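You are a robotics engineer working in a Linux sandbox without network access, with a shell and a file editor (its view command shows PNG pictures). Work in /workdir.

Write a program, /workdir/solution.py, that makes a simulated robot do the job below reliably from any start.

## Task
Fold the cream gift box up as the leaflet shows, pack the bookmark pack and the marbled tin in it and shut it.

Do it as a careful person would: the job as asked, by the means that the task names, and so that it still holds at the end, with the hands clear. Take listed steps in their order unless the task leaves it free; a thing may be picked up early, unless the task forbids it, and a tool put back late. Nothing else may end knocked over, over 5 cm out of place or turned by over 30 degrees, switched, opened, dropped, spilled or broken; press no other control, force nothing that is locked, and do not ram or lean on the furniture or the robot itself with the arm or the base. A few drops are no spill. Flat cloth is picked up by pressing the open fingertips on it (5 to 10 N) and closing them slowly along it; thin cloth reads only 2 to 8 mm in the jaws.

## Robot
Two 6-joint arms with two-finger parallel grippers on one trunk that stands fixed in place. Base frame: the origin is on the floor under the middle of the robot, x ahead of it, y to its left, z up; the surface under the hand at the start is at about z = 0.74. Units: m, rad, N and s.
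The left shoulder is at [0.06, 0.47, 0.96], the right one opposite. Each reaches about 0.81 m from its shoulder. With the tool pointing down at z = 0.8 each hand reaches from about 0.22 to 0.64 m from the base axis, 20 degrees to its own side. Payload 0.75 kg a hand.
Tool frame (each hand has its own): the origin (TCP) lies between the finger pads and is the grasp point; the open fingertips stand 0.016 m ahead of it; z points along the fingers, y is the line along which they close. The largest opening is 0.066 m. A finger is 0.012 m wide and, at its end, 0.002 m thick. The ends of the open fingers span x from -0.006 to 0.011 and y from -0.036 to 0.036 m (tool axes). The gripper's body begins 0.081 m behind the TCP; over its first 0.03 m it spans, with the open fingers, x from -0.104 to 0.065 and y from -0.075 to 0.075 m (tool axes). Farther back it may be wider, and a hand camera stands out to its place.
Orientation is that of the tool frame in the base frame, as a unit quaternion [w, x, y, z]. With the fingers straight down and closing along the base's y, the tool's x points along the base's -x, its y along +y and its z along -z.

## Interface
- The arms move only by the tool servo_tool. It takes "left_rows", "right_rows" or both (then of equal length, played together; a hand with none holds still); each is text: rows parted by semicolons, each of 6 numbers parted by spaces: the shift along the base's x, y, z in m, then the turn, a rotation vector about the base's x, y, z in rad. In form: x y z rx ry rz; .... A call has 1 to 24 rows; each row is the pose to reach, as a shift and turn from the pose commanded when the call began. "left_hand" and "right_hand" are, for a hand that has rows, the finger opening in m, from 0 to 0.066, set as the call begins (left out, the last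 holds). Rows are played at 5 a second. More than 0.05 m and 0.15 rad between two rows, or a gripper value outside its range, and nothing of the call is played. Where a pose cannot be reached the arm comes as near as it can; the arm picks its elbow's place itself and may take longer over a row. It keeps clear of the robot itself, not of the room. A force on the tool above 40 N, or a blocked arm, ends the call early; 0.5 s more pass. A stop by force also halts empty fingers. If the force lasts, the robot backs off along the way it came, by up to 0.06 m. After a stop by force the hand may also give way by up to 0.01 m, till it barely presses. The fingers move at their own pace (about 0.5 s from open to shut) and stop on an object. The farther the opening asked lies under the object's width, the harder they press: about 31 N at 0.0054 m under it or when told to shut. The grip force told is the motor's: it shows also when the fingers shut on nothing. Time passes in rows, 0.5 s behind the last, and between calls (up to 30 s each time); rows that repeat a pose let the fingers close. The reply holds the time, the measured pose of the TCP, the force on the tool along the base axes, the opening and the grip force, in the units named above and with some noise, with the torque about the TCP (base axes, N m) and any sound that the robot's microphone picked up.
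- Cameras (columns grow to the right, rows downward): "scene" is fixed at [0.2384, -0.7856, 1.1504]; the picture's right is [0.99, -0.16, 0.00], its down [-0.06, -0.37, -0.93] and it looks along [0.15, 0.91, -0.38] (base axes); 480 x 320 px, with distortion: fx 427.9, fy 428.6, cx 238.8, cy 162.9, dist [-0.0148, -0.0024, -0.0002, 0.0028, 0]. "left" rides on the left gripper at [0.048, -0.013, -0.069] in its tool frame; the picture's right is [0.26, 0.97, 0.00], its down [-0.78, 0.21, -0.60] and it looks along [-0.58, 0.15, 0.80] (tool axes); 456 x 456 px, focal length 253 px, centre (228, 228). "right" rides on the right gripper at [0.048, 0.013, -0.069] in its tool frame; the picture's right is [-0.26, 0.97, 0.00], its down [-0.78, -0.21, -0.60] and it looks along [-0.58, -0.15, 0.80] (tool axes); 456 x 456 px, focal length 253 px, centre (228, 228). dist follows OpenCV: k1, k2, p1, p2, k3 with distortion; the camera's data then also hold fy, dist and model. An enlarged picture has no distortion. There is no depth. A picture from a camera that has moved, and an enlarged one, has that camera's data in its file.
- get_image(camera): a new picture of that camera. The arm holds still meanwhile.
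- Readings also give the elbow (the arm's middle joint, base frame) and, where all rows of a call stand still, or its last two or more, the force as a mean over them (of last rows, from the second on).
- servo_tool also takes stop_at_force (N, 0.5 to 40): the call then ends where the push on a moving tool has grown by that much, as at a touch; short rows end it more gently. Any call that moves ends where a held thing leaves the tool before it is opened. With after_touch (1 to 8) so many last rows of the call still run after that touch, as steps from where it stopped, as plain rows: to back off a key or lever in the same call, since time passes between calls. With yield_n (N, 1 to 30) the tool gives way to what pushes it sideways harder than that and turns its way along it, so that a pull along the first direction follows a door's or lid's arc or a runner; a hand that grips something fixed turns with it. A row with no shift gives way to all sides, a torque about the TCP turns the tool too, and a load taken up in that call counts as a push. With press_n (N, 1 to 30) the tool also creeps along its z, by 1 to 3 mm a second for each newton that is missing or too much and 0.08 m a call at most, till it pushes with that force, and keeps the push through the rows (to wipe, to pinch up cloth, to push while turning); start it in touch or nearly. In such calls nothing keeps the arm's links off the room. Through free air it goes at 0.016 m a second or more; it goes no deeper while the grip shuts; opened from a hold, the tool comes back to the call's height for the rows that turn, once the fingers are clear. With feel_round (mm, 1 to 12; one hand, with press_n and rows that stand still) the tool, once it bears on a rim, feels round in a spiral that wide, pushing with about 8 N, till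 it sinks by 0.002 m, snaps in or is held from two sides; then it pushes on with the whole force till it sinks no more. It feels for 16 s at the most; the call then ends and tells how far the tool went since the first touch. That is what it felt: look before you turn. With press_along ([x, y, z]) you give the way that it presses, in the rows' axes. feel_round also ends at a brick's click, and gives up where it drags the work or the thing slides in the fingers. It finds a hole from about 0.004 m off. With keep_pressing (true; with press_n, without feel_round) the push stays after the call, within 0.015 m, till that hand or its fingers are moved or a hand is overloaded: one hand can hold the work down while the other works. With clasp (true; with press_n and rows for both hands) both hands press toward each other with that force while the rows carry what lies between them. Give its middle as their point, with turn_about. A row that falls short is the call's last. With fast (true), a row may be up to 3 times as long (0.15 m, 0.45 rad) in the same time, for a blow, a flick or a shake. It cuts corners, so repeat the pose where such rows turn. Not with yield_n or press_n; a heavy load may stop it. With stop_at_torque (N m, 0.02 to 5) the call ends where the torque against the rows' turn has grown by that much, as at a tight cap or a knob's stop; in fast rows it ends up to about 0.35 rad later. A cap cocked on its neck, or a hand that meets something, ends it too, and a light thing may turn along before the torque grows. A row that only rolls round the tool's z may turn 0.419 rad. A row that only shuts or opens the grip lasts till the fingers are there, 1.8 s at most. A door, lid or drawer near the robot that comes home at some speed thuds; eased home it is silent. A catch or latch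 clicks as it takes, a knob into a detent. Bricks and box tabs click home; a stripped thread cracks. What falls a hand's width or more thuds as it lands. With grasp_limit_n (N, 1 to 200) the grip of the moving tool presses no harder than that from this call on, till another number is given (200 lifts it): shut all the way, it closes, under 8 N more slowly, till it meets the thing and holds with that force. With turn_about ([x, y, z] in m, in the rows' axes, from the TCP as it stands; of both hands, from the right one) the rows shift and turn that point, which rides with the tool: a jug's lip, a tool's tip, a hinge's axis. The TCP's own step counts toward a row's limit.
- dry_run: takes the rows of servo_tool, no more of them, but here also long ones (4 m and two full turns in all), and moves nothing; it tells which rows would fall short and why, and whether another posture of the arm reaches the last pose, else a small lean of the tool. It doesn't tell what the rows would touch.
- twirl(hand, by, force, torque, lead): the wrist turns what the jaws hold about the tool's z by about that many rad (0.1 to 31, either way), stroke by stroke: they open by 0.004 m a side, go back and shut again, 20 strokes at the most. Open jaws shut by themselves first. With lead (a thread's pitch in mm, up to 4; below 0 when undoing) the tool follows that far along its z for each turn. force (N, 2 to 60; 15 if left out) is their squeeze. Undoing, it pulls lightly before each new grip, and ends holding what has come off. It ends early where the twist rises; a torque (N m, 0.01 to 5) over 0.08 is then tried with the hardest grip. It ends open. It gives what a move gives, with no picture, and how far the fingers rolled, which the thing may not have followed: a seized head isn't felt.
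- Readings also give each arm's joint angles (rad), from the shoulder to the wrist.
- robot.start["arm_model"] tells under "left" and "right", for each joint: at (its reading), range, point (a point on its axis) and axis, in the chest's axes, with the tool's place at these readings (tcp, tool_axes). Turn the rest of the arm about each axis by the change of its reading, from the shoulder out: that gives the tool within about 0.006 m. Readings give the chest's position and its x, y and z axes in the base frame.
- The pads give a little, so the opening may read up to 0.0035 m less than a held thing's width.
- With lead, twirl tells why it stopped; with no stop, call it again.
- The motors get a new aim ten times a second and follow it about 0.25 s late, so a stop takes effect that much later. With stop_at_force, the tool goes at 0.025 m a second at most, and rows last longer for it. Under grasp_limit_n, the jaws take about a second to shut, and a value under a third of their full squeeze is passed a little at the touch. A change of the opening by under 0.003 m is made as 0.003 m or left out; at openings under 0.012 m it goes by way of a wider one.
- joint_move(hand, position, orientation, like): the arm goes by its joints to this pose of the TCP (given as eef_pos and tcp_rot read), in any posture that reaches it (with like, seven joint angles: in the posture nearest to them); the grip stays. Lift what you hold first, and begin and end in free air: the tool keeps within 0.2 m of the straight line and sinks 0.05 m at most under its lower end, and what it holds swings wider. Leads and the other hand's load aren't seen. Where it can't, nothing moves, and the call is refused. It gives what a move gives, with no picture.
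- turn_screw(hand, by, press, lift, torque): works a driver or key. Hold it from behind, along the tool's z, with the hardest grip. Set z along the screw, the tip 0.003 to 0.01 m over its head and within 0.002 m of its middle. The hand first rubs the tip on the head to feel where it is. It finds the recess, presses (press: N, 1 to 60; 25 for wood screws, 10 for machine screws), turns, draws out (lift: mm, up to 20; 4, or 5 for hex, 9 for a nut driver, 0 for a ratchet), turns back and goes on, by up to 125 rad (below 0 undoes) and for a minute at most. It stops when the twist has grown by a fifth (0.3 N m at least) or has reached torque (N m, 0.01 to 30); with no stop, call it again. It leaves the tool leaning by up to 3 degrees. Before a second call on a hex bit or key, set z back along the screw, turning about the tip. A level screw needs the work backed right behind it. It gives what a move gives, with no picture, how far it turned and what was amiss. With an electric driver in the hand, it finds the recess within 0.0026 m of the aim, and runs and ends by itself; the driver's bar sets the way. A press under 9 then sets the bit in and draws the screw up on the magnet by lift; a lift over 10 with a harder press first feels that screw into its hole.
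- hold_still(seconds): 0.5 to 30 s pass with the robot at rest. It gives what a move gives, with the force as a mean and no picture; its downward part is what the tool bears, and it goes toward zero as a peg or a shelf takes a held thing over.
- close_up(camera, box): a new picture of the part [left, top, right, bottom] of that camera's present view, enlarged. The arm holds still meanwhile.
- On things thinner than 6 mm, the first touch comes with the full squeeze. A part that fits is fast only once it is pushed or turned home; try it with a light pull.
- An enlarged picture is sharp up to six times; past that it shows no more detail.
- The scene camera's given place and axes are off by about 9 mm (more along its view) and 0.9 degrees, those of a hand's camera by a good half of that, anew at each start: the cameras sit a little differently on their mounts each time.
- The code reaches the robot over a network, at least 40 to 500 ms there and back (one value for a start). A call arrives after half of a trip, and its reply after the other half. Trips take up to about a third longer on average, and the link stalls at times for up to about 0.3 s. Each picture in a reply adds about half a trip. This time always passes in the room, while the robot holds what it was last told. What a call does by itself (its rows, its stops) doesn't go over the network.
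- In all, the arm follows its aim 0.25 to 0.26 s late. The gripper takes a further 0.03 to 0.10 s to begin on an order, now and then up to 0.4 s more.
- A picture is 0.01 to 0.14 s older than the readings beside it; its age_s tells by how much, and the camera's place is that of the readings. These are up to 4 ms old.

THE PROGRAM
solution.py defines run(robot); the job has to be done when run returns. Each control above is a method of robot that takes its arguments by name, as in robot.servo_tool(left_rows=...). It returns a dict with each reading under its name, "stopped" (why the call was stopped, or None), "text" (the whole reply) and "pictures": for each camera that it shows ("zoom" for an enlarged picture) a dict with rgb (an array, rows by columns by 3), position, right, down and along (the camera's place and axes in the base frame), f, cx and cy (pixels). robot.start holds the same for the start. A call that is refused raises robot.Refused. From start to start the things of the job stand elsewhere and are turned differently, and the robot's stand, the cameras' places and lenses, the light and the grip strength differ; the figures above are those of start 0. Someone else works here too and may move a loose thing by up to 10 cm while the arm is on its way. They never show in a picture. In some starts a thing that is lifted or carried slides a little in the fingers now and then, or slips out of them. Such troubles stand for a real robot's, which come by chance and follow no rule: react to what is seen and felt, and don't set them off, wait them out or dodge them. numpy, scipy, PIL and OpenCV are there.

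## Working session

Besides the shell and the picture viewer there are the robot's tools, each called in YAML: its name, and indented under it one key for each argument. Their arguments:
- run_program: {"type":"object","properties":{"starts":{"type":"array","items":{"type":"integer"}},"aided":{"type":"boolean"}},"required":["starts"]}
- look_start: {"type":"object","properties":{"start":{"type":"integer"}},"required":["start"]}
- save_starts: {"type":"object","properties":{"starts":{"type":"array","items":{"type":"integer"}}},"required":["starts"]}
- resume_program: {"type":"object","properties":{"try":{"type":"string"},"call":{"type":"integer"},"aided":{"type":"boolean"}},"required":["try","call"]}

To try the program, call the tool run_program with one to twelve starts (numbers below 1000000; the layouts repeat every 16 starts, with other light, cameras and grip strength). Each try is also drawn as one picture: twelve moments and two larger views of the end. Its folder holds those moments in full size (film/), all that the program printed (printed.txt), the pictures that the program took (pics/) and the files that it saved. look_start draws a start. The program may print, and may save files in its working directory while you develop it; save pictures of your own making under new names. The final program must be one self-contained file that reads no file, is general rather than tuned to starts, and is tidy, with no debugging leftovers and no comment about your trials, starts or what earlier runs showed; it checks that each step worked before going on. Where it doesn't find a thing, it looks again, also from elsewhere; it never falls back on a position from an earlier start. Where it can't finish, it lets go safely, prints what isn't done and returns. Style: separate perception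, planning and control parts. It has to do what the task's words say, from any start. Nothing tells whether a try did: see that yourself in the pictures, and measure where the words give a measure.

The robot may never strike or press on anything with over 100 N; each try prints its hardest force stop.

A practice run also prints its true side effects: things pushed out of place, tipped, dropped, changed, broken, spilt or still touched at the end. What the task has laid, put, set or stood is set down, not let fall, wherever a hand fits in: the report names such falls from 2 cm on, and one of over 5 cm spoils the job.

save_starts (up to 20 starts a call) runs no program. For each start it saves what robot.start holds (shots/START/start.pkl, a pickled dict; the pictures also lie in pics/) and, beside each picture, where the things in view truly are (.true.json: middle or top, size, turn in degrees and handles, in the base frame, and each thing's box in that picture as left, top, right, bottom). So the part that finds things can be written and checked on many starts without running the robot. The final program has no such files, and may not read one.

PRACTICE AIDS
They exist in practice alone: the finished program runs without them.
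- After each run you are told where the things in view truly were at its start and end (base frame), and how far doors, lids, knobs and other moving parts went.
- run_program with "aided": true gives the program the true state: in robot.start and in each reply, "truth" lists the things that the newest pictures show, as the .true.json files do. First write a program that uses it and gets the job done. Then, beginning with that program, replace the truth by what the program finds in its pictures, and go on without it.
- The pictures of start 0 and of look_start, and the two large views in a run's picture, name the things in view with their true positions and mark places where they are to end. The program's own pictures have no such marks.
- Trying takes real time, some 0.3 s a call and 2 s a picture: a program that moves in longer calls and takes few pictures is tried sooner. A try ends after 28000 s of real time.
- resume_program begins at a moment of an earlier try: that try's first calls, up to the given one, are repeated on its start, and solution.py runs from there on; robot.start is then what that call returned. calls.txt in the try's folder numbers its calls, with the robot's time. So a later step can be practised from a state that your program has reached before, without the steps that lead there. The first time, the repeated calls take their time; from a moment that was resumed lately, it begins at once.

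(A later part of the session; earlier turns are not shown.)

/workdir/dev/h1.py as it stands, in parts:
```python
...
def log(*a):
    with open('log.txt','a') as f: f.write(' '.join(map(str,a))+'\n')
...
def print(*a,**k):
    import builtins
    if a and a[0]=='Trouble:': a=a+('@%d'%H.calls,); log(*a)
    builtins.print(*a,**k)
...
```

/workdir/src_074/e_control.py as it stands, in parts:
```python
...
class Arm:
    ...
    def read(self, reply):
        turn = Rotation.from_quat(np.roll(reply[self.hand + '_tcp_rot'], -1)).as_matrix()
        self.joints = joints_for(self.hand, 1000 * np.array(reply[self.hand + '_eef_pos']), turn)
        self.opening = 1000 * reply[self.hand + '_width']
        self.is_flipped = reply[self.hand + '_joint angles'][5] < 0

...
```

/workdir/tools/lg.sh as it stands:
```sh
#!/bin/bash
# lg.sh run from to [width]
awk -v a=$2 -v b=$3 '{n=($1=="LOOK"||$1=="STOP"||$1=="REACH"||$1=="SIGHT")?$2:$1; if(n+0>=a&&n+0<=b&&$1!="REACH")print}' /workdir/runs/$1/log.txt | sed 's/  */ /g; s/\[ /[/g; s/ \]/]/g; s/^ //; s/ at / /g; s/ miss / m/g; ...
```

```bash
cd /workdir; grep -n "^== STEP\|^Trouble" runs/075_start61/log.txt; tools/lg.sh 075_start61 344 392 200 | sed -E 's/ fr=[0-9]+ ri=[0-9]+ in=[0-9]+//; s/ (ns|fs|nfe|ffe|nbe|fbe|fr|ri|in)=[^ ]+//g' | cut -c1-190; sed -n 1,26p src/d_planning.py; grep -n "def claw_aim" -A22 src/d_planning.py; grep -n "^RELEASE" src/*.py
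```

```text
1:== STEP 0 find the things call 0
45:== STEP 1 make room call 47
69:== STEP 2 lay the blank ready call 69
129:== STEP 3 fold the sides up call 127
222:== STEP 4 crease the inner wall call 217
236:== STEP 5 turn the back ears in call 229
270:== STEP 6 turn the front ears in call 260
314:== STEP 7 lock the front wall call 302
358:== STEP 8 fold the wings and the flap up call 344
518:Trouble: the near wing does not stay up @503
LOOK 344 r box ok=1 q=0.63 n=260 tries=1 cpu12.0 spot [387.5 -2.5 -4.3] d[-2.4 -0.3 0.5] bias [0.2 0. 0.4] err [-6.5 -2. -0.1]
345 t649 R n5 [-38.3 -268.2 224.9] m[-0.9 2.9 2.9] w66.0 F[6. 5. 2.] g0 |
346 t650 R n3 [-38.7 -270.3 199.9] m[-1.3 0.8 -0.1] w66.0 F[-0. -0. 4.] g0 |
347 t652 L n6 [-107.6 185.8 93.9] m[-1.6 0.8 -0.6] w65.7 F[1. -1. 3.] g0 |
348 t654 L n3 [-107.6 185.4 72.1] m[-1.6 0.4 -0.4] w65.7 F[0. 0. 3.] g0 |
LOOK 349 l box ok=1 q=0.82 n=253 tries=1 cpu1.0 spot [388.2 -2.4 -4.2] d[0.7 0.1 0.1] bias [-0.2 -0. 0.9] err [-5.9 -1.9 -0.1]
350 t657 L n2 [-101.4 184.2 21.7] m[-2.4 -0.8 0.6] w65.7 F[1. -1. 4.] g0 |
351 t658 L n5 [-101.5 184.2 1.9] m[-2.5 -0.8 0.9] w65.3 F[4. -2. 27.] g0 |
352 t660 L n4 [-99.9 184.8 1.8] m[-3.9 -0.2 0.6] w56.8 F[-8. 1. 24.] g13 |
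353 t662 L n6 [-92.7 185.1 18.6] m[-6.4 0.1 -1.] w45.9 F[-3. 0. 23.] g4 | nw=53
354 t664 L n1 [-95. 182. 20.6] m[-6.7 -3. -0.5] w48.8 F[9. -6. -5.] g0 | nw=25
355 t666 L n7 [-97.5 174.9 66.3] m[-0.6 -10.1 12.6] w62.0 F[8. -7. -4.] g0 | nw=25
356 t668 L n2 [-107.2 173.8 107.9] m[-1.2 -11.2 13.4] w66.0 F[6. -5. -3.] g0 | nw=25
357 t669 L n3 [-108.5 174.1 85.9] m[-2.5 -10.9 13.4] w66.0 F[1. -1. 4.] g0 | nw=25
LOOK 358 l box ok=1 q=0.89 n=266 tries=1 cpu0.9 spot [391.2 -8.3 -5.4] d[3.1 -5.9 -1.2] bias [-0.1 0.4 0.8] err [-5.8 -1.9 -0.2] nw=
359 t672 L n2 [-96.7 176.3 50.5] m[-1.3 -8.7 11.5] w66.0 F[-6. 4. 2.] g0 | nw=25
360 t674 L n6 [-103.5 183.9 3.7] m[-8.2 -1.1 1.2] w66.0 F[1. -0. 6.] g1 | nw=25
361 t675 L n4 [-101.3 185.7 3.9] m[-9. 0.7 1.4] w49.8 F[-1. -0. 7.] g3 | nw=25
362 t677 L n6 [-85.4 184. 17.9] m[-9.8 -1. 0.2] w31.7 F[-10. 6. 8.] g4 | nw=68
363 t683 L n24 [-71.4 184. 8.7] m[-6.6 -1. 2.2] w2.0 F[-9. 6. 6.] g20 | nw=136
364 t684 L n1 [-71.3 184. 8.7] m[-6.5 -1. 2.2] w2.0 F[-9. 5. 5.] g20 | nw=136
365 t685 L n1 [-71.3 182.8 8.7] m[-4.8 -2.2 0.4] w2.0 F[4. -2. -2.] g20 | nw=135
366 t686 L n1 [-72.9 181.7 10.7] m[-3.6 -3.3 0.] w17.2 F[12. -8. -2.] g0 | nw=115
367 t688 L n1 [-77. 181.6 11.9] m[-5.2 -3.4 -0.1] w22.4 F[12. -6. -3.] g0 | nw=103
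368 t689 L n1 [-80.1 181.7 12.9] m[-5.9 -3.3 -0.] w27.4 F[12. -7. -4.] g0 | nw=90
369 t691 L n1 [-82.1 181.3 13.3] m[-5.1 -3.7 0.2] w32.3 F[10. -6. -3.] g0 | nw=79
370 t692 L n1 [-82.7 177.8 20.2] m[-2.5 -7.2 7.2] w38.3 F[10. -7. -6.] g0 | nw=79
371 t694 L n3 [-82.8 174.8 24.5] m[-1.8 -10.2 10.4] w38.3 F[7. -6. -5.] g0 | nw=79
372 t695 L n3 [-89.3 174.5 67.3] m[-1.9 -10.5 10.8] w50.2 F[7. -6. -4.] g0 | nw=79
373 t696 L n2 [-107.4 175.8 107.4] m[-1.4 -9.2 12.9] w66.0 F[7. -7. -3.] g0 | nw=79
374 t698 L n3 [-108.4 176.1 84.6] m[-2.4 -8.9 12.1] w66.0 F[1. -0. 3.] g0 | nw=79
LOOK 375 l box ok=1 q=0.86 n=274 tries=1 cpu1.2 spot [402. -12.3 -5.3] d[10.7 -3.9 0.1] bias [-0.7 0.3 0.4] err [-6.4 -1. -0.3] nw=7
376 t700 L n1 [-86.7 179.1 70.6] m[0.3 -5.9 9.8] w66.0 F[-7. 5. 2.] g0 | nw=79
377 t702 L n7 [-94.4 184.9 2.9] m[-7.4 -0.1 0.4] w65.7 F[2. -2. 12.] g0 | nw=79
378 t704 L n4 [-84.4 184.8 3.4] m[-10.2 -0.2 0.9] w42.9 F[-3. 2. 8.] g0 | nw=79
379 t706 L n6 [-72.2 184.9 9.6] m[-9.6 -0.1 -3.2] w11.6 F[-13. 6. 7.] g1 | nw=135
380 t712 L n24 [-66.8 182.1 11.7] m[-10.4 -2.9 5.2] w2.3 F[-6. 3. 13.] g21 | nw=139
381 t713 L n1 [-66.7 182.1 11.7] m[-10.3 -2.9 5.2] w2.3 F[-7. 4. 13.] g21 | nw=139
382 t714 L n1 [-66.8 182. 11.9] m[-8.6 -3. 3.6] w2.3 F[11. -5. 4.] g20 | nw=138
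383 t716 L n1 [-67.7 181.8 9.9] m[-6.7 -3.2 -0.7] w17.2 F[12. -7. -0.] g0 | nw=124
384 t717 L n1 [-69.4 181.7 11.2] m[-6. -3.3 -0.8] w22.1 F[13. -7. -2.] g0 | nw=114
385 t719 L n1 [-71.5 181.6 12.5] m[-5.7 -3.4 -0.5] w27.4 F[13. -6. -2.] g0 | nw=104
386 t720 L n1 [-73.8 181.4 12.8] m[-5.1 -3.6 -0.3] w32.3 F[12. -7. -1.] g0 | nw=93
387 t721 L n1 [-75.5 177.7 19.1] m[-3.7 -7.3 6.2] w38.3 F[11. -7. -6.] g0 | nw=80
388 t722 L n3 [-75.8 176.9 23.5] m[-3. -8.1 9.3] w38.3 F[9. -7. -5.] g0 | nw=80
389 t724 L n3 [-80.5 176.1 67.3] m[-1.5 -8.9 10.8] w50.2 F[8. -7. -4.] g0 | nw=80
390 t725 L n2 [-107.8 175.9 104.4] m[-1.8 -9.1 9.9] w66.0 F[7. -7. -4.] g0 | nw=80
391 t727 L n3 [-108.4 175.7 83.8] m[-2.4 -9.3 11.3] w66.0 F[1. -0. 4.] g0 | nw=80
LOOK 392 l box ok=1 q=0.88 n=280 tries=1 cpu0.6 spot [410. -17.7 -5.8] d[8. -5.4 -0.5] bias [-0.5 0.3 0.5] err [-6.4 -1.1 -0.3] nw=8
# ======================================================================================
# Planning: the hands' gestures, in the box's frame
# ======================================================================================

# One go at folding up a panel that stands at less than `below`: how far the hand rolls, how far
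# from the crease its standing finger may be, how far it closes, how hard it pulls inward so that
# a flat panel's edge does not slip, for how many seconds it then pinches the panel far over so
# that the fold sets, and under which opening the rolled hand has lost the edge.
Claw = namedtuple('Claw', 'below roll inset closing pull pinch lost', defaults=(0, 0, 0))
SIDE_CLAWS = (Claw(8, 32, 24, 36, pull=4), Claw(25, 42, 24, 0), Claw(50, 46, 24, 0), Claw(81, 46, 36, 18.3, pinch=4))
WING_CLAWS = (Claw(12, 38, 24, 28, pull=5), Claw(20, 38, 24, 0), Claw(88, 46, 33, 0, pinch=4))
FLAP_CLAWS = (Claw(12, 38, 24, 28, pull=5), Claw(42, 46, 24, 35))
STRIP_CLAWS = (Claw(3.5, 32, 24, 40, lost=46),)
# Roll, opening and press as a pinch is let go. The fingers outrun the arm and would dig into the
# card, so they open little by little, and the arm gives way to them beforehand.
RELEASE = ((44, 17, 5), (41, 22.5, 4), (38, 27.5, 3), (33, 32.5, 3), (28, 38, 2))

Site = namedtuple('Site', 'creases point outward length claws')
CLAW_SITES = {'far side': Site(('far side',), (HALF_WIDTH, 15), (1, 0), 47.2, SIDE_CLAWS),
              'near side': Site(('near side',), (-HALF_WIDTH, 0), (-1, 0), 47.2, SIDE_CLAWS),
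              'strip': Site(('rim', 'inner'), (0, -117), (0, -1), 47.3, STRIP_CLAWS),
              'near wing': Site(('near wing',), (-WING_CREASE, 185), (-1, 0), 39, WING_CLAWS),
              'far wing': Site(('far wing',), (WING_CREASE, 185), (1, 0), 39, WING_CLAWS),
              'flap': Site(('flap',), (0, 236.5), (0, 1), FLAP, FLAP_CLAWS)}

Ear = namedtuple('Ear', 'hand x y closing lean')
56:def claw_aim(site, inset, roll, opening, height=0., press=0., pull=0.):
57-    """One finger stands on the card, `inset` from the crease. The other lies beyond the free
58-    edge, and lifts it as the hand rolls."""
59-    outward = np.array(site.outward)
60-    point = [*(site.point - inset * outward), height + 2.5 + 2 * sind(max(roll, 0))]
61-    return aim(point, hand_turn(abs(outward), -roll * outward), -outward.sum() * opening / 2,
62-               [*(-pull * outward), -press])
63-
64-
65-def claw_opening(length, height, standing, roll):
66-    """The opening at which a rolled claw holds a panel whose edge began at `height`."""
67-    return standing * cosd(roll) + np.sqrt(max(length ** 2 - (height + standing * sind(roll)) ** 2, 0))
68-
69-
70-def ear_aim(ear, angle, height=30., outward=0., force=0.):
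71-    """The fingers stand astride an ear that is turned in by `angle`."""
72-    along = np.array([-ear.x * sind(angle), ear.y * cosd(angle)])
73-    ahead = np.array([-ear.x * cosd(max(angle, 0)), -ear.y * sind(max(angle, 0))])
74-    point = np.array([ear.x * (HALF_WIDTH + outward), ear.y * EAR_CREASE]) + 42 * along
75-    return aim([*point, height], hand_turn(ear.closing * ahead, along * (along @ ear.lean)),
76-               push=[*(force * ahead), 0])
77-
78-
src/d_planning.py:16:RELEASE = ((44, 17, 5), (41, 22.5, 4), (38, 27.5, 3), (33, 32.5, 3), (28, 38, 2))
```

```bash
cd /workdir; sed -n 1,241p src/e_control.py; sed -n 352,358p runs/075_start61/calls.txt | cut -c1-400; ls runs/075_start61 | grep -v "look\|^ck"
```

```text
# ======================================================================================
# Control
# ======================================================================================

STIFFNESS = np.array([70., 290., 250., 35., 130., 8.])  # of the joints, in N m / rad
DRIFT = np.diag([.003] * 3 + [.006] * 3) ** 2  # of a command that the robot has set anew
ROWS_PER_CALL = 24
FULL_SQUEEZE = 200


def jacobian(hand, joints):
    """How the TCP shifts (in m) and turns with each joint."""
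    tcp, _, axes, pivots = arm_frames(hand, joints)
    return np.vstack([np.cross(axes, tcp - pivots).T / 1000, axes.T])


def gravity_torques(hand, joints):
    tcp, turn, axes, pivots = arm_frames(hand, joints)
    centres = np.array([pivots[1:3].mean(0), pivots[2:4].mean(0), tcp - turn @ [10, 0, 115]])
    weights = np.array([7.8, 6.9, 7.4]) * (np.arange(6)[:, None] <= [1, 2, 5])
    return np.einsum('jk,jkn,jn->j', weights, np.cross(centres - pivots[:, None], -UP) / 1000, axes)


def steps_between(first, second, step, turn_step):
    turn = np.linalg.norm(rotvec(second.turn @ first.turn.T)) / DEG
    return int(np.ceil(max(np.linalg.norm(second.tcp - first.tcp) / step, turn / turn_step, 1)))


def subdivided(starts, ends, step, turn_step):
    """Equally many aims for each hand, from after its start up to its end."""
    count = max(steps_between(starts[hand], ends[hand], step, turn_step) for hand in ends)
    return [{hand: starts[hand].toward(ends[hand], k / count) for hand in ends} for k in range(1, count + 1)]


def swing(hand, start, end, pace):
    """Aims along which all joints turn evenly, by up to `pace` each time, and so stay in their
    ranges. None of them is lower than the straight line."""
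    ends = [joints_for(hand, goal.tcp, goal.turn) for goal in (start, end)]
    count = 2 + int(max(np.linalg.norm(end.tip - start.tip) / 200, abs(ends[1] - ends[0]).max(),
                        1.5 * np.linalg.norm(end.turn[:, 2] - start.turn[:, 2])) / pace)
    aims = [aim_of_tool(*tool_pose(hand, joints)) for joints in np.linspace(*ends, count)]
    heights = np.linspace(start.tip[2], end.tip[2], count)
    return [goal.raised(max(0, height - goal.tip[2])) for goal, height in zip(aims, heights)][1:-1] + [end]


class Arm:
    """An arm with soft joints. They stay behind their command by an offset, by sag, by friction
    and by the load; the arm learns the first three as it moves, and commands that much ahead."""

    def __init__(self, hand, start):
        self.hand = hand
        self.read(start)
        self.eye = HandEye(hand, *tool_pose(hand, self.joints), stated_camera(start['pictures'][hand]))
        self.lag = np.r_[np.zeros(6), 0, -1.5, -3, -10, -20, -2, 2.5, 16, 8, 6, 6, 4] / 1000
        self.covariance = np.diag(np.r_[np.zeros(6), .01, 1.5, 3, 10, 15, 3, 1, 4, 3, 3, 3, 3] / 1000) ** 2
        self.signs, self.trim = np.zeros(6), np.zeros(3)
        self.anchor()

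    def read(self, reply):
        turn = Rotation.from_quat(np.roll(reply[self.hand + '_tcp_rot'], -1)).as_matrix()
        self.joints = joints_for(self.hand, 1000 * np.array(reply[self.hand + '_eef_pos']), turn)
        self.opening = 1000 * reply[self.hand + '_width']
        self.is_flipped = reply[self.hand + '_joint angles'][5] < 0

    @property
    def pose(self):
        return aim_of_tool(*self.eye.tool(self.joints)).shifted(self.eye.bias)

    def balls(self):
        """Centres and radii of balls that fill the hand and the arm."""
        tcp, turn, _, pivots = arm_frames(self.hand, self.joints + self.eye.offsets(self.joints))
        links = np.vstack([np.linspace(pivots[3], pivots[2], 8), np.linspace(pivots[2], pivots[1], 8)])
        return np.vstack([HAND_BALLS[:, :3] @ turn.T + tcp, links]), np.r_[HAND_BALLS[:, 3], np.full(16, 40)]

    def anchor(self):
        """Follows the robot where it drops its command for the measured pose."""
        self.due, self.run, self.goal = self.joints, np.zeros(6), self.pose
        self.command = self._command(self.joints, np.zeros(6), 0)
        self.covariance[:6, :6] += DRIFT

    def fall_short(self, command):
        """Follows the robot where it has come only as near to a command as it can."""
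        goal, pose = self.goal, self.pose
        self.command = aim(command.tip + pose.tip - goal.tip, pose.turn @ goal.turn.T @ command.turn)
        self.goal = goal._replace(tip=pose.tip, turn=pose.turn)
        self.covariance[:6, :6] += DRIFT
        if self.is_flipped or np.linalg.norm(pose.tip - goal.tip) > 25:
            raise Trouble('the %s hand does not reach its aim' % self.hand)

    def command_for(self, goal):
        true = joints_for(self.hand, goal.tcp + self.trim - self.eye.bias, goal.turn)
        due = true - self.eye.offsets(true)
        change, self.due = due - self.due, due
        self.run = np.where(change * self.run >= 0, self.run + change, change)
        turned = abs(self.run) > .0015
        turned[1:3] &= goal.force[2] > -3
        self.signs = np.where(turned, np.sign(self.run), self.signs)
        load = jacobian(self.hand, due).T @ np.r_[goal.force, goal.torque] / STIFFNESS
        return self._command(due, self.signs, load)

    def learn(self, before):
        """Learns from the joints that came, slowly and freely, from `before` to where they are."""
        behind = joints_for(self.hand, self.command.tcp, self.command.turn) - self.joints
        moved = (abs(self.run) > .012) & ((self.joints - before) * self.signs > .008)
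        noises = np.array([1.5, 2, 3, 4, 4, 4]) / 1000
        for terms, lag, noise in zip(self._lag_terms(self.joints, self.signs)[moved], behind[moved], noises[moved]):
            gain = self.covariance @ terms / (terms @ self.covariance @ terms + noise ** 2)
            self.lag += gain * (lag - terms @ self.lag)
            self.covariance -= np.outer(gain, terms @ self.covariance)

    def _command(self, joints, signs, load):
        tcp, turn = tool_pose(self.hand, joints + self._lag_terms(joints, signs)[:, 6:] @ self.lag[6:] + load)
        return aim_of_tool(tcp + 1000 * self.lag[:3], turn @ rotation(self.lag[3:6]))

    def _lag_terms(self, joints, signs):
        forward = jacobian(self.hand, joints)
        inverse = forward.T @ np.linalg.inv(forward @ forward.T + 1e-6 * np.eye(6))
        return np.c_[inverse[:, :3], inverse[:, 3:] @ tool_pose(self.hand, joints)[1],
                     np.diag(gravity_torques(self.hand, joints)), np.diag(signs)]


class Motion:
    """Moves the two arms."""

    def __init__(self, robot):
        self.robot, self.clicks = robot, 0
        self.arms = {hand: Arm(hand, robot.start) for hand in HANDS}

    def call(self, control, **arguments):
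        try:
            reply = getattr(self.robot, control)(**arguments)
        except self.robot.Refused as refusal:
            raise Trouble('the robot refused: %s' % refusal)
        if 'left_eef_pos' in reply:
            for arm in self.arms.values():
                arm.read(reply)
        self.clicks += ''.join(re.findall('heard: (.*)', reply['text'])).count('click')
        return reply

    def move(self, paths, openings=None, step=35., turn_step=8.4, hold=0, squeeze=None, lead=None,
             fast=False, carrying=False):
        """Takes hands through their lists of aims, and stays at the last for `hold` rows.
        With `lead`, that part of what a fingertip then misses is added to its next aims."""
        steps, last = [], {hand: self.arms[hand].goal for hand in paths}
        for k in range(max(map(len, paths.values()))):
            following = {hand: path[min(k, len(path) - 1)] for hand, path in paths.items()}
            steps += subdivided(last, following, step, turn_step)
            last = following
        settings = {hand + '_hand': float(np.clip(opening, 0, WIDE)) / 1000
                    for hand, opening in (openings or {}).items() if opening is not None}
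        settings.update({'grasp_limit_n': squeeze} if squeeze else {}, **{'fast': True} if fast else {})
        for hand in paths:
            self.arms[hand].trim *= lead is not None
        steps += [last] * hold
        while steps:
            steps = self._play(steps, settings, carrying)
        for hand in paths:
            arm = self.arms[hand]
            arm.trim = np.clip(arm.trim + (lead or 0) * (last[hand].tip - arm.pose.tip), -12, 12)

    def _play(self, steps, settings, carrying):
        """Plays steps till they end or the robot cuts a call short, and returns those left over."""
        arms = [self.arms[hand] for hand in steps[0]]
        limits = (148, 25.2) if settings.get('fast') else (49, 8.5)
        rows, owners, states, commands = [], [], [], [{arm.hand: arm.command for arm in arms}]
        for k, goals in enumerate(steps):
            commands.append({arm.hand: arm.command_for(goals[arm.hand]) for arm in arms})
            rows += subdivided(*commands[-2:], *limits)
            owners += [k] * (len(rows) - len(owners))
            states.append({arm.hand: (goals[arm.hand], arm.due, arm.run, arm.signs) for arm in arms})
        for first in range(0, len(rows), ROWS_PER_CALL):
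            chunk = rows[first:first + ROWS_PER_CALL]
            texts = {arm.hand + '_rows': ';'.join(self._row(arm.command, row[arm.hand]) for row in chunk)
                     for arm in arms}
            reply = self.call('servo_tool', **texts, **settings)
            cut = reply['stopped'] or ' '.join(re.findall(r'\w+ hand out of reach.*', reply['text']))
            row = first + min(int(re.search(r'row (\d+)|$', cut).group(1) or len(chunk)), len(chunk)) - 1
            for arm in arms:
                arm.command = rows[row][arm.hand]
                arm.goal, arm.due, arm.run, arm.signs = states[owners[row]][arm.hand]
            if reply['stopped']:
                return self._resume(steps[owners[row]:], reply['stopped'], carrying)
            if cut:
                for arm in arms:
                    if arm.hand + ' hand out of reach' in cut:
                        arm.fall_short(commands[owners[row] + 1][arm.hand])
                return steps[owners[row] + 1:]
        return []

    def _resume(self, steps, stop, carrying):
        """The steps to go on with after a stop, at which the robot drops both arms' commands."""
        pressing_hands = {hand: arm.goal for hand, arm in self.arms.items() if arm.goal.force.any()}
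        for arm in self.arms.values():
            arm.anchor()
        if carrying or 'left the tool' not in stop:
            raise Trouble(stop)
        return [{**pressing_hands, **goals} for goals in steps]

    @staticmethod
    def _row(origin, command):
        numbers = np.r_[(command.tcp - origin.tcp) / 1000, rotvec(command.turn @ origin.turn.T)]
        return ' '.join('%.5f' % number for number in numbers)

    def travel(self, hand, goal, floor, opening, signs=None):
        """Brings a free hand to its aim, keeping above `floor` on the way. It arrives slowly:
        from above, or with the joints turning as `signs` says."""
        arm, end = self.arms[hand], goal.raised(22)
        if signs is not None:
            end = aim_of_tool(*tool_pose(hand, joints_for(hand, goal.tcp, goal.turn) - .035 * signs))
        start, over = (pose.raised(max(0, floor - pose.tip[2])) for pose in (arm.goal, end))
        path = [start] + swing(hand, start, over, .3)
        if end.tip[2] < floor:
            path += [over, end]
        self.move({hand: path}, {hand: opening}, step=75, turn_step=25, squeeze=FULL_SQUEEZE, fast=True)
        before = arm.joints
        self.move({hand: [goal]}, step=8, turn_step=1.5)
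        if np.allclose(arm.goal.tip, goal.tip):
            arm.learn(before)

    def rise(self, hand, height):
        """Takes the load off a hand and lifts it straight up, to `height` above the table."""
        goal = self.arms[hand].goal
        self.move({hand: [goal.raised(6), goal.raised(max(12, TABLE + height - goal.tip[2]))]})

    def back_out(self, hand, floor):
        """Loosens a hand's grip, wherever it is, and draws it back along its fingers."""
        arm = self.arms[hand]
        goal = arm.goal.raised(4 + 7 * abs(arm.goal.turn[2, 1]))
        if goal.tip[2] < floor:
            self.move({hand: [goal]})
            self.move({hand: [goal, goal, goal.shifted(-45 * goal.turn[:, 2])]}, {hand: arm.opening + 14}, step=15,
                      squeeze=FULL_SQUEEZE)
            self.rise(hand, floor - TABLE)

    def unflip(self, hand):
        """Brings a raised arm whose wrist has turned over back to its posture at the start."""
        arm, start = self.arms[hand], self.robot.start
        if arm.is_flipped:
            self.call('joint_move', hand=hand, position=start[hand + '_eef_pos'], orientation=start[hand + '_tcp_rot'],
                      like=start[hand + '_joint angles'])
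            arm.anchor()
352 660.0 s servo_tool
353 662.0 s servo_tool
354 664.1 s servo_tool
355 666.4 s servo_tool
356 667.6 s servo_tool
357 669.0 s servo_tool
358 669.3 s get_image
calls.txt
film
film.png
log.txt
pics
printed.txt
solution.py
```

```bash
cd /workdir; grep -E "^  35[2-6] " runs/075_start61/log.txt | cut -c1-330; python3 - <<'E'
import glob,re,numpy as np
for f in sorted(glob.glob('/workdir/runs/07[0-35]_*/log.txt')):
    L=open(f).read().split('\n'); out=[]
    for k,l in enumerate(L[:-1]):
        if L[k+1].startswith('LOOK') and ' n3 ' in l:
            m=re.search(r'^\s+(\d+) t\d+ (\w) n3 at \[([^\]]*)\] miss \[([^\]]*)\]',l)
            if m:
                v=np.array(m.group(4).split(),float)
                if np.linalg.norm(v)>6: out.append('%s%s%s'%(m.group(1),m.group(2),np.round(v).astype(int).tolist()))
    print(f.split('/')[3],' '.join(out[:9]).replace(', ',','),len(out))
E
```

```text
  352 t660 L n4 at [-99.9 184.8   1.8] miss [-3.9 -0.2  0.6] w56.8 F[-8.  1. 24.] g13 | ri=80 in=99 ns=89 nfe=90 nbe=89 fs=89 fbe=89
  353 t662 L n6 at [-92.7 185.1  18.6] miss [-6.4  0.1 -1. ] w45.9 F[-3.  0. 23.] g4 | ri=80 in=99 ns=89 nfe=90 nbe=89 nw=53 fs=89 fbe=89
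  354 t664 L n1 at [-95.  182.   20.6] miss [-6.7 -3.  -0.5] w48.8 F[ 9. -6. -5.] g0 | ri=80 in=99 ns=89 nfe=90 nbe=89 nw=25 fs=89 fbe=89
  355 t666 L n7 at [-97.5 174.9  66.3] miss [ -0.6 -10.1  12.6] w62.0 F[ 8. -7. -4.] g0 | ri=80 in=99 ns=89 nfe=90 nbe=89 nw=25 fs=89 fbe=89
  356 t668 L n2 at [-107.2  173.8  107.9] miss [ -1.2 -11.2  13.4] w66.0 F[ 6. -5. -3.] g0 | fr=90 ri=80 in=99 ns=89 nfe=90 nbe=89 nw=25 fbe=89
070_start49 51L[0,0,-21] 59L[0,-2,88] 86L[0,-1,-22] 94L[0,0,-22] 102L[0,0,-22] 110L[0,0,-22] 122L[0,-1,-21] 125L[2,2,-19] 133L[1,0,-20] 59
070_start51 50R[-1,0,-24] 56R[-2,-1,89] 61L[-1,-1,-21] 67L[-1,0,84] 70L[-3,-3,-21] 79L[-3,2,87] 84L[-1,0,-21] 87L[0,0,-22] 95L[1,1,88] 64
070_start52 51L[-3,2,-21] 59L[2,-1,92] 64L[-2,-3,-20] 70L[2,0,90] 95L[1,2,-22] 103L[-1,2,-23] 111L[-1,1,-22] 119L[-2,0,-23] 131L[0,0,-21] 51
070_start55 49R[-4,0,-22] 55R[-2,0,88] 58R[-2,-1,-20] 65R[2,2,88] 68R[-1,2,-26] 71R[-1,-1,-24] 77R[1,-1,90] 80R[-1,1,-24] 83R[0,1,-23] 80
070_start56 52L[-1,0,-22] 60L[-1,-2,88] 87L[-2,0,-21] 95L[-2,0,-22] 103L[1,1,-23] 111L[-2,0,-22] 119L[-1,-2,-21] 131L[-1,1,-23] 134L[3,3,-20] 57
070_start59 51L[0,1,-20] 59L[0,1,90] 86L[0,1,-21] 94L[0,1,-22] 102L[1,0,-22] 110L[1,1,-20] 118L[1,1,-21] 130L[0,1,-22] 133L[2,2,-21] 59
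071_start55  0
073_start61  0
073_start66 101L[-4,-1,4] 220L[-5,-5,2] 291R[-2,-4,-5] 333R[-5,4,2] 4
073_start67  0
073_start68 430R[-4,0,-6] 1
073_start70  0
073_start71 210L[9,7,2] 218L[4,5,-1] 300L[-6,-2,-1] 306L[-4,-7,0] 418L[3,5,-2] 5
073_start72  0
073_start74 320L[4,7,-6] 325R[-1,2,6] 2
073_start76 360L[5,4,1] 1
073_start77 357L[-4,-5,0] 365L[-4,-5,1] 2
073_start78 176L[-5,-3,0] 1
073_start79 369L[5,5,1] 385L[4,4,1] 388L[4,5,-1] 391L[5,5,-1] 401L[6,5,0] 407L[4,7,-2] 470R[-4,6,1] 483R[-2,6,2] 486R[-4,7,-1] 9
075_start51 455L[6,5,1] 1
075_start61 268L[3,3,-5] 357L[-2,-11,13] 374L[-2,-9,12] 391L[-2,-9,11] 408L[-2,-8,10] 425L[-2,-7,7] 428L[-2,-7,10] 434L[-1,-6,4] 437L[-1,-6,8] 14
075_start69 304L[5,7,-3] 1
075_start85  0
075_start89  0
075_start90 418R[5,-5,0] 459R[4,-4,0] 2
```

```bash
cd /workdir; cat > solution.py <<'E'
def run(robot):
    print(robot.start['text'])
    print(robot.start['stopped'])
E
```

```text
(no output)
```

resume_program:
  try: "075_start61"
  call: 355

```text
start 61: the program ran to its end; ended at 667 s after 0 calls; force stops 0; side effects: none; picture: runs/076_start61/film.png
truly, at the start (base frame, m): cream gift box middle [0.53, 0.281, 0.741], turned -38.0 degrees; bookmark pack middle [0.529, -0.024, 0.749], turned 117.0 degrees; cream gift box inside top [0.531, 0.282, 0.743], turned -38.0 degrees; marbled tin middle [0.366, 0.04, 0.75], turned -156.0 degrees; cream gift box left front ear middle [0.382, 0.279, 0.741], turned to -0.0 degrees (shut 90.0, open 0.0); cream gift box left side middle [0.439, 0.352, 0.741], turned to 0.0 degrees (shut 90.0, open 0.0); cream gift box front wall middle [0.474, 0.21, 0.741], turned to -0.0 degrees (shut 90.0, open 0.0); cream gift box wall top middle [0.457, 0.188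, 0.741], turned to -0.0 degrees (shut 90.0, open 0.0); cream gift box left back ear middle [0.494, 0.422, 0.741], turned to 0.0 degrees (shut 90.0, open 0.0); cream gift box inner wall middle [0.441, 0.168, 0.741], turned to 0.0 degrees (shut 90.0, open 0.0); cream gift box back wall middle [0.585, 0.352, 0.741], turned to -0.0 degrees (shut 90.0, open 0.0); cream gift box right front ear middle [0.563, 0.137, 0.741], turned to -0.0 degrees (shut 90.0, open 0.0); cream gift box left lid wing middle [0.557, 0.485, 0.741], turned to 0.0 degrees (shut 90.0, open 0.0); cream gift box right side middle [0.62, 0.21, 0.741], turned to 0.0 degrees (shut 90.0, open 0.0); cream gift box lid middle [0.638, 0.419, 0.741], turned to -0.0 degrees (shut 90.0, open 0.0); cream gift box right back ear middle [0.675, 0.28, 0.741], turned to 0.0 degrees (shut 90.0, open 0.0)
truly, at the end (base frame, m): cream gift box middle [0.397, -0.007, 0.742], turned -5.0 degrees; bookmark pack middle [0.406, -0.287, 0.749], turned 91.0 degrees; cream gift box inside top [0.397, -0.005, 0.743], turned -5.0 degrees; marbled tin middle [0.518, -0.353, 0.75], turned -154.0 degrees; cream gift box left lid wing middle [0.311, 0.18, 0.749], turned to 24.8 degrees (shut 90.0, open 0.0); cream gift box left back ear middle [0.337, 0.063, 0.766], turned to 88.8 degrees (shut 90.0, open 0.0); cream gift box lid middle [0.413, 0.168, 0.741], turned to 0.0 degrees (shut 90.0, open 0.0); cream gift box lid flap middle [0.42, 0.248, 0.742], turned to 0.7 degrees (shut 90.0, open 0.0); cream gift box back wall middle [0.405, 0.083, 0.742], turned to -0.0 degrees (shut 90.0, open 0.0); cream gift box left side middle [0.305, 0.002, 0.765], turned to 88.8 degrees (shut 90.0, open 0.0); cream gift box right back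 ear middle [0.468, 0.051, 0.766], turned to 89.2 degrees (shut 90.0, open 0.0); cream gift box right lid wing middle [0.517, 0.161, 0.742], turned to 0.5 degrees (shut 90.0, open 0.0); cream gift box left front ear middle [0.329, -0.064, 0.766], turned to 89.6 degrees (shut 90.0, open 0.0); cream gift box wall top middle [0.391, -0.07, 0.789], turned to 80.2 degrees (shut 90.0, open 0.0); cream gift box inner wall middle [0.392, -0.066, 0.767], turned to 98.8 degrees (shut 90.0, open 0.0); cream gift box right side middle [0.489, -0.015, 0.765], turned to 88.8 degrees (shut 90.0, open 0.0)
truly, parts that move: cream gift box left front ear turns from 90 (shut) to 0 (open) degrees: -0 at the start, -20.2 to 151.1 on the way, 89.6 at the end; cream gift box left side turns from 90 (shut) to 0 (open) degrees: 0 at the start, -0.1 to 143.3 on the way, 88.8 at the end; cream gift box front wall turns from 90 (shut) to 0 (open) degrees: -0 at the start, -0.2 to 91 on the way, 89.5 at the end; cream gift box wall top turns from 90 (shut) to 0 (open) degrees: -0 at the start, -0.1 to 98.4 on the way, 80.2 at the end; cream gift box left back ear turns from 90 (shut) to 0 (open) degrees: 0 at the start, -20.1 to 163 on the way, 88.8 at the end; cream gift box inner wall turns from 90 (shut) to 0 (open) degrees: 0 at the start, -1.4 to 109.7 on the way, 98.8 at the end; cream gift box back wall turns from 90 (shut) to 0 (open) degrees: -0 at the start, -6.7 to 0.2 on the way, -0 at the end; cream gift box right front ear turns from 90 (shut) to 0 (open) degrees: -0 at the start, -19.5 to 150.4 on the way, 89.6 at the end
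time: 666.4
left_eef_pos: [0.307, 0.1749, 0.823]
left_tcp_rot: [0.017, 0.715, 0.699, -0.009]
left_ft_force: [7.7, -6.8, -4.3]
left_wrist_torque: [0.1, 0.19, 0.04]
left_width: 0.062
left_finger_force: 0.0
left_joint angles: [0.866, 0.337, 0.0, 1.967, 0.021, 0.805, -0.744]
left_elbow: [0.1609, 0.352, 1.2241]
right_eef_pos: [0.3309, -0.2685, 0.9545]
right_tcp_rot: [0.001, 0.011, 1.0, 0.01]
right_ft_force: [-1.2, -1.0, -0.7]
right_wrist_torque: [0.12, -0.18, 0.0]
right_width: 0.066
right_finger_force: 0.2
right_joint angles: [0.632, -0.016, 0.0, 1.951, 0.016, 1.194, 0.649]
right_elbow: [0.104, -0.4381, 1.2612]
left joints allow a turn about the tool's z of: [2.269, -3.665]
chest position: [0.0001, -0.0001, 0.9601]
chest axes: [[1.0, 0.0, 0.0], [0.0, 1.0, 0.0], [0.0, 0.0, 1.0]]
None
```

```bash
cd /workdir; python3 - <<'E'
import glob,re,numpy as np
pat=re.compile(r'^\s+(\d+) t\d+ (\w) n(\d+) at \[([^\]]*)\] miss \[([^\]]*)\]')
allm=[]
for f in sorted(glob.glob('/workdir/runs/07[35]_*/log.txt')):
    L=[pat.search(l) for l in open(f)]; L=[m for m in L if m]; out=[]
    for a,b in zip(L,L[1:]):
        if b.group(3) in '34' and a.group(2)==b.group(2) and int(b.group(1))==int(a.group(1))+1:
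            pa,pb=[np.array(m.group(4).split(),float)-np.array(m.group(5).split(),float) for m in (a,b)]
            if np.linalg.norm(pa-pb-[0,0,22])<.6 or int(b.group(1))<12:
                v=np.array(b.group(5).split(),float); allm.append(np.linalg.norm(v))
                if np.linalg.norm(v)>7.5: out.append('%s%s%s'%(b.group(1),b.group(2),np.round(v).astype(int).tolist()))
    print(f.split('/')[3],' '.join(out[:9]).replace(', ',','),len(out))
print(len(allm),np.quantile(allm,[.5,.9,.99]))
E
```

```text
073_start61  0
073_start66  0
073_start67  0
073_start68  0
073_start70  0
073_start71 210L[9,7,2] 1
073_start72  0
073_start74  0
073_start76  0
073_start77  0
073_start78  0
073_start79 401L[6,5,0] 407L[4,7,-2] 486R[-4,7,-1] 3
075_start51 455L[6,5,1] 1
075_start61 357L[-2,-11,13] 374L[-2,-9,12] 391L[-2,-9,11] 408L[-2,-8,10] 425L[-2,-7,7] 428L[-2,-7,10] 437L[-1,-6,8] 454L[-1,-5,6] 508L[1,-2,7] 10
075_start69 307L[6,8,-1] 1
075_start85  0
075_start89  0
075_start90  0
1445 [2.30867928 4.6277424  7.68961085]
```

```bash
cd /workdir; tools/lg.sh 073_start71 203 220 130 | cut -c1-130; tools/lg.sh 075_start69 302 309 130 | cut -c1-130
```

```text
LOOK 203 l box ok=1 q=0.89 n=92 tries=1 cpu0.6 spot [396.9 124.4 -6.4] d[0.8 -0.9 0.5] bias [-0.4 0.5 0.3] err [-8.1 2.4 1.2] ns=8
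204 t306 L n2 [121.2 18.9 22.5] m[9.6 3.9 1.4] w65.7 F[-15. 9. 2.] g0 | ns=82 nfe=-9 nbe=-9
205 t308 L n5 [118.9 20.9 0.3] m[7.2 5.9 -0.8] w65.0 F[10. -6. 18.] g0 | ns=82 nfe=-9 nbe=-9
206 t309 L n4 [114. 20.6 0.1] m[5.3 5.6 -1.1] w53.5 F[-3. 4. 20.] g5 | ns=82 nfe=-9 nbe=-9
207 t311 L n5 [109.1 21.2 15.3] m[8.2 6.2 -2.1] w46.5 F[9. -5. 14.] g7 | ns=82 nfe=-9 nbe=-9 fs=38
208 t313 L n6 [117.8 21.6 60.7] m[7.9 6.6 0.5] w62.4 F[-14. 8. 2.] g0 | ns=82 nfe=-8 nbe=-9 fs=14
209 t314 L n2 [119.4 22.7 92.9] m[8.9 7.7 -1.6] w66.0 F[3. -2. -5.] g0 | ns=82 nfe=-8 nbe=-9 fs=14
210 t315 L n3 [119.5 22.4 74.9] m[9. 7.4 2.4] w66.0 F[1. -1. 4.] g0 | ns=82 nfe=-8 nbe=-9 fs=14
LOOK 211 l box ok=1 q=0.79 n=110 tries=1 cpu0.9 spot [389.8 125. -6.7] d[-7.1 0.6 -0.3] bias [0.5 -0.1 1.1] err [-7.2 -1. 0.9] ns=
212 t317 L n2 [112.1 21. 33.3] m[2.1 6. -0.4] w66.0 F[1. -0. 3.] g0 | ns=82 nfe=-8 nbe=-9 fs=14
213 t319 L n6 [110. 22.4 0.8] m[0.1 7.4 -0.3] w64.4 F[-12. 6. 24.] g0 | ns=82 nfe=-8 nbe=-9 fs=14
214 t321 L n4 [109.2 22.2 1.] m[2.2 7.2 -0.2] w57.8 F[-4. 4. 22.] g10 | ns=82 nfe=-8 nbe=-9 fs=15
215 t323 L n6 [99.6 21.3 20.3] m[3.4 6.3 -0.8] w47.9 F[5. -2. 17.] g6 | ns=82 nfe=-8 nbe=-9 fs=71
216 t325 L n7 [110.1 21.7 57.8] m[1.2 6.7 -2.5] w63.7 F[-12. 7. 2.] g0 | ns=82 nfe=-8 nbe=-9 fs=33
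217 t326 L n2 [112.6 19.2 90.4] m[2.1 4.2 -4.1] w63.7 F[7. -4. -4.] g0 | ns=82 nfe=-8 nbe=-9 fs=33
218 t327 L n3 [114.4 19.6 71.9] m[3.9 4.6 -0.6] w63.7 F[1. -1. 4.] g0 | ns=82 nfe=-8 nbe=-9 fs=33
LOOK 219 l box ok=1 q=0.86 n=90 tries=1 cpu0.8 spot [389.5 127.8 -7.2] d[-0.3 2.8 -0.4] bias [0. -0.2 0.5] err [-7.5 0.8 0.8] ns=8
220 t329 L n1 [104.2 20.1 45.4] m[1.5 5.1 -4.8] w63.7 F[16. -8. -5.] g0 | ns=82 nfe=-8 nbe=-9 fs=33
302 t504 L n2 [-6. -27.8 4.] m[5.1 3.2 0.4] w43.7 F[-1. 9. 11.] g0 | ri=7 ns=83 nfe=-7 nbe=91 fs=84 ffe=-6 fbe=90
303 t506 L n2 [4.7 22.4 11.1] m[4.7 7.4 -4.6] w43.9 F[8. -11. -6.] g0 | ri=7 ns=83 nfe=-7 nbe=91 fs=84 ffe=-6 fbe=90
304 t507 L n3 [4.7 22.4 100.3] m[4.7 7.4 -3.3] w66.0 F[3. -4. -5.] g0 | ri=7 ns=83 nfe=-7 nbe=91 fs=84 ffe=-6 fbe=90
LOOK 305 l box ok=1 q=0.78 n=143 tries=1 cpu0.4 spot [380.5 -6.4 -2.8] d[3.3 3.5 0.2] bias [-0.3 -0.2 -0.1] err [2.3 0.1 -0.] ri=6
306 t510 L n6 [-56.4 280.2 222.2] m[7.3 6.5 0.2] w66.0 F[7. -4. 0.] g0 | ri=7 nfe=-7 nbe=91 ffe=-6 fbe=90
307 t511 L n3 [-58.2 281.2 198.9] m[5.6 7.5 -1.1] w66.0 F[1. -1. 4.] g0 | ri=7 nfe=-7 nbe=91 ffe=-6 fbe=90
308 t514 R n8 [-97.4 -104.8 96.7] m[-0.8 0.1 -0.3] w39.6 F[-5. -9. 2.] g0 | ri=7 ns=83 nfe=-7 nbe=91 fs=84 ffe=-6
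309 t515 R n3 [-96.9 -103.6 75.4] m[-0.3 1.3 0.4] w39.6 F[1. 1. 3.] g0 | ri=7 ns=83 nfe=-7 nbe=91 fs=84 ffe=-6 fbe=90
```

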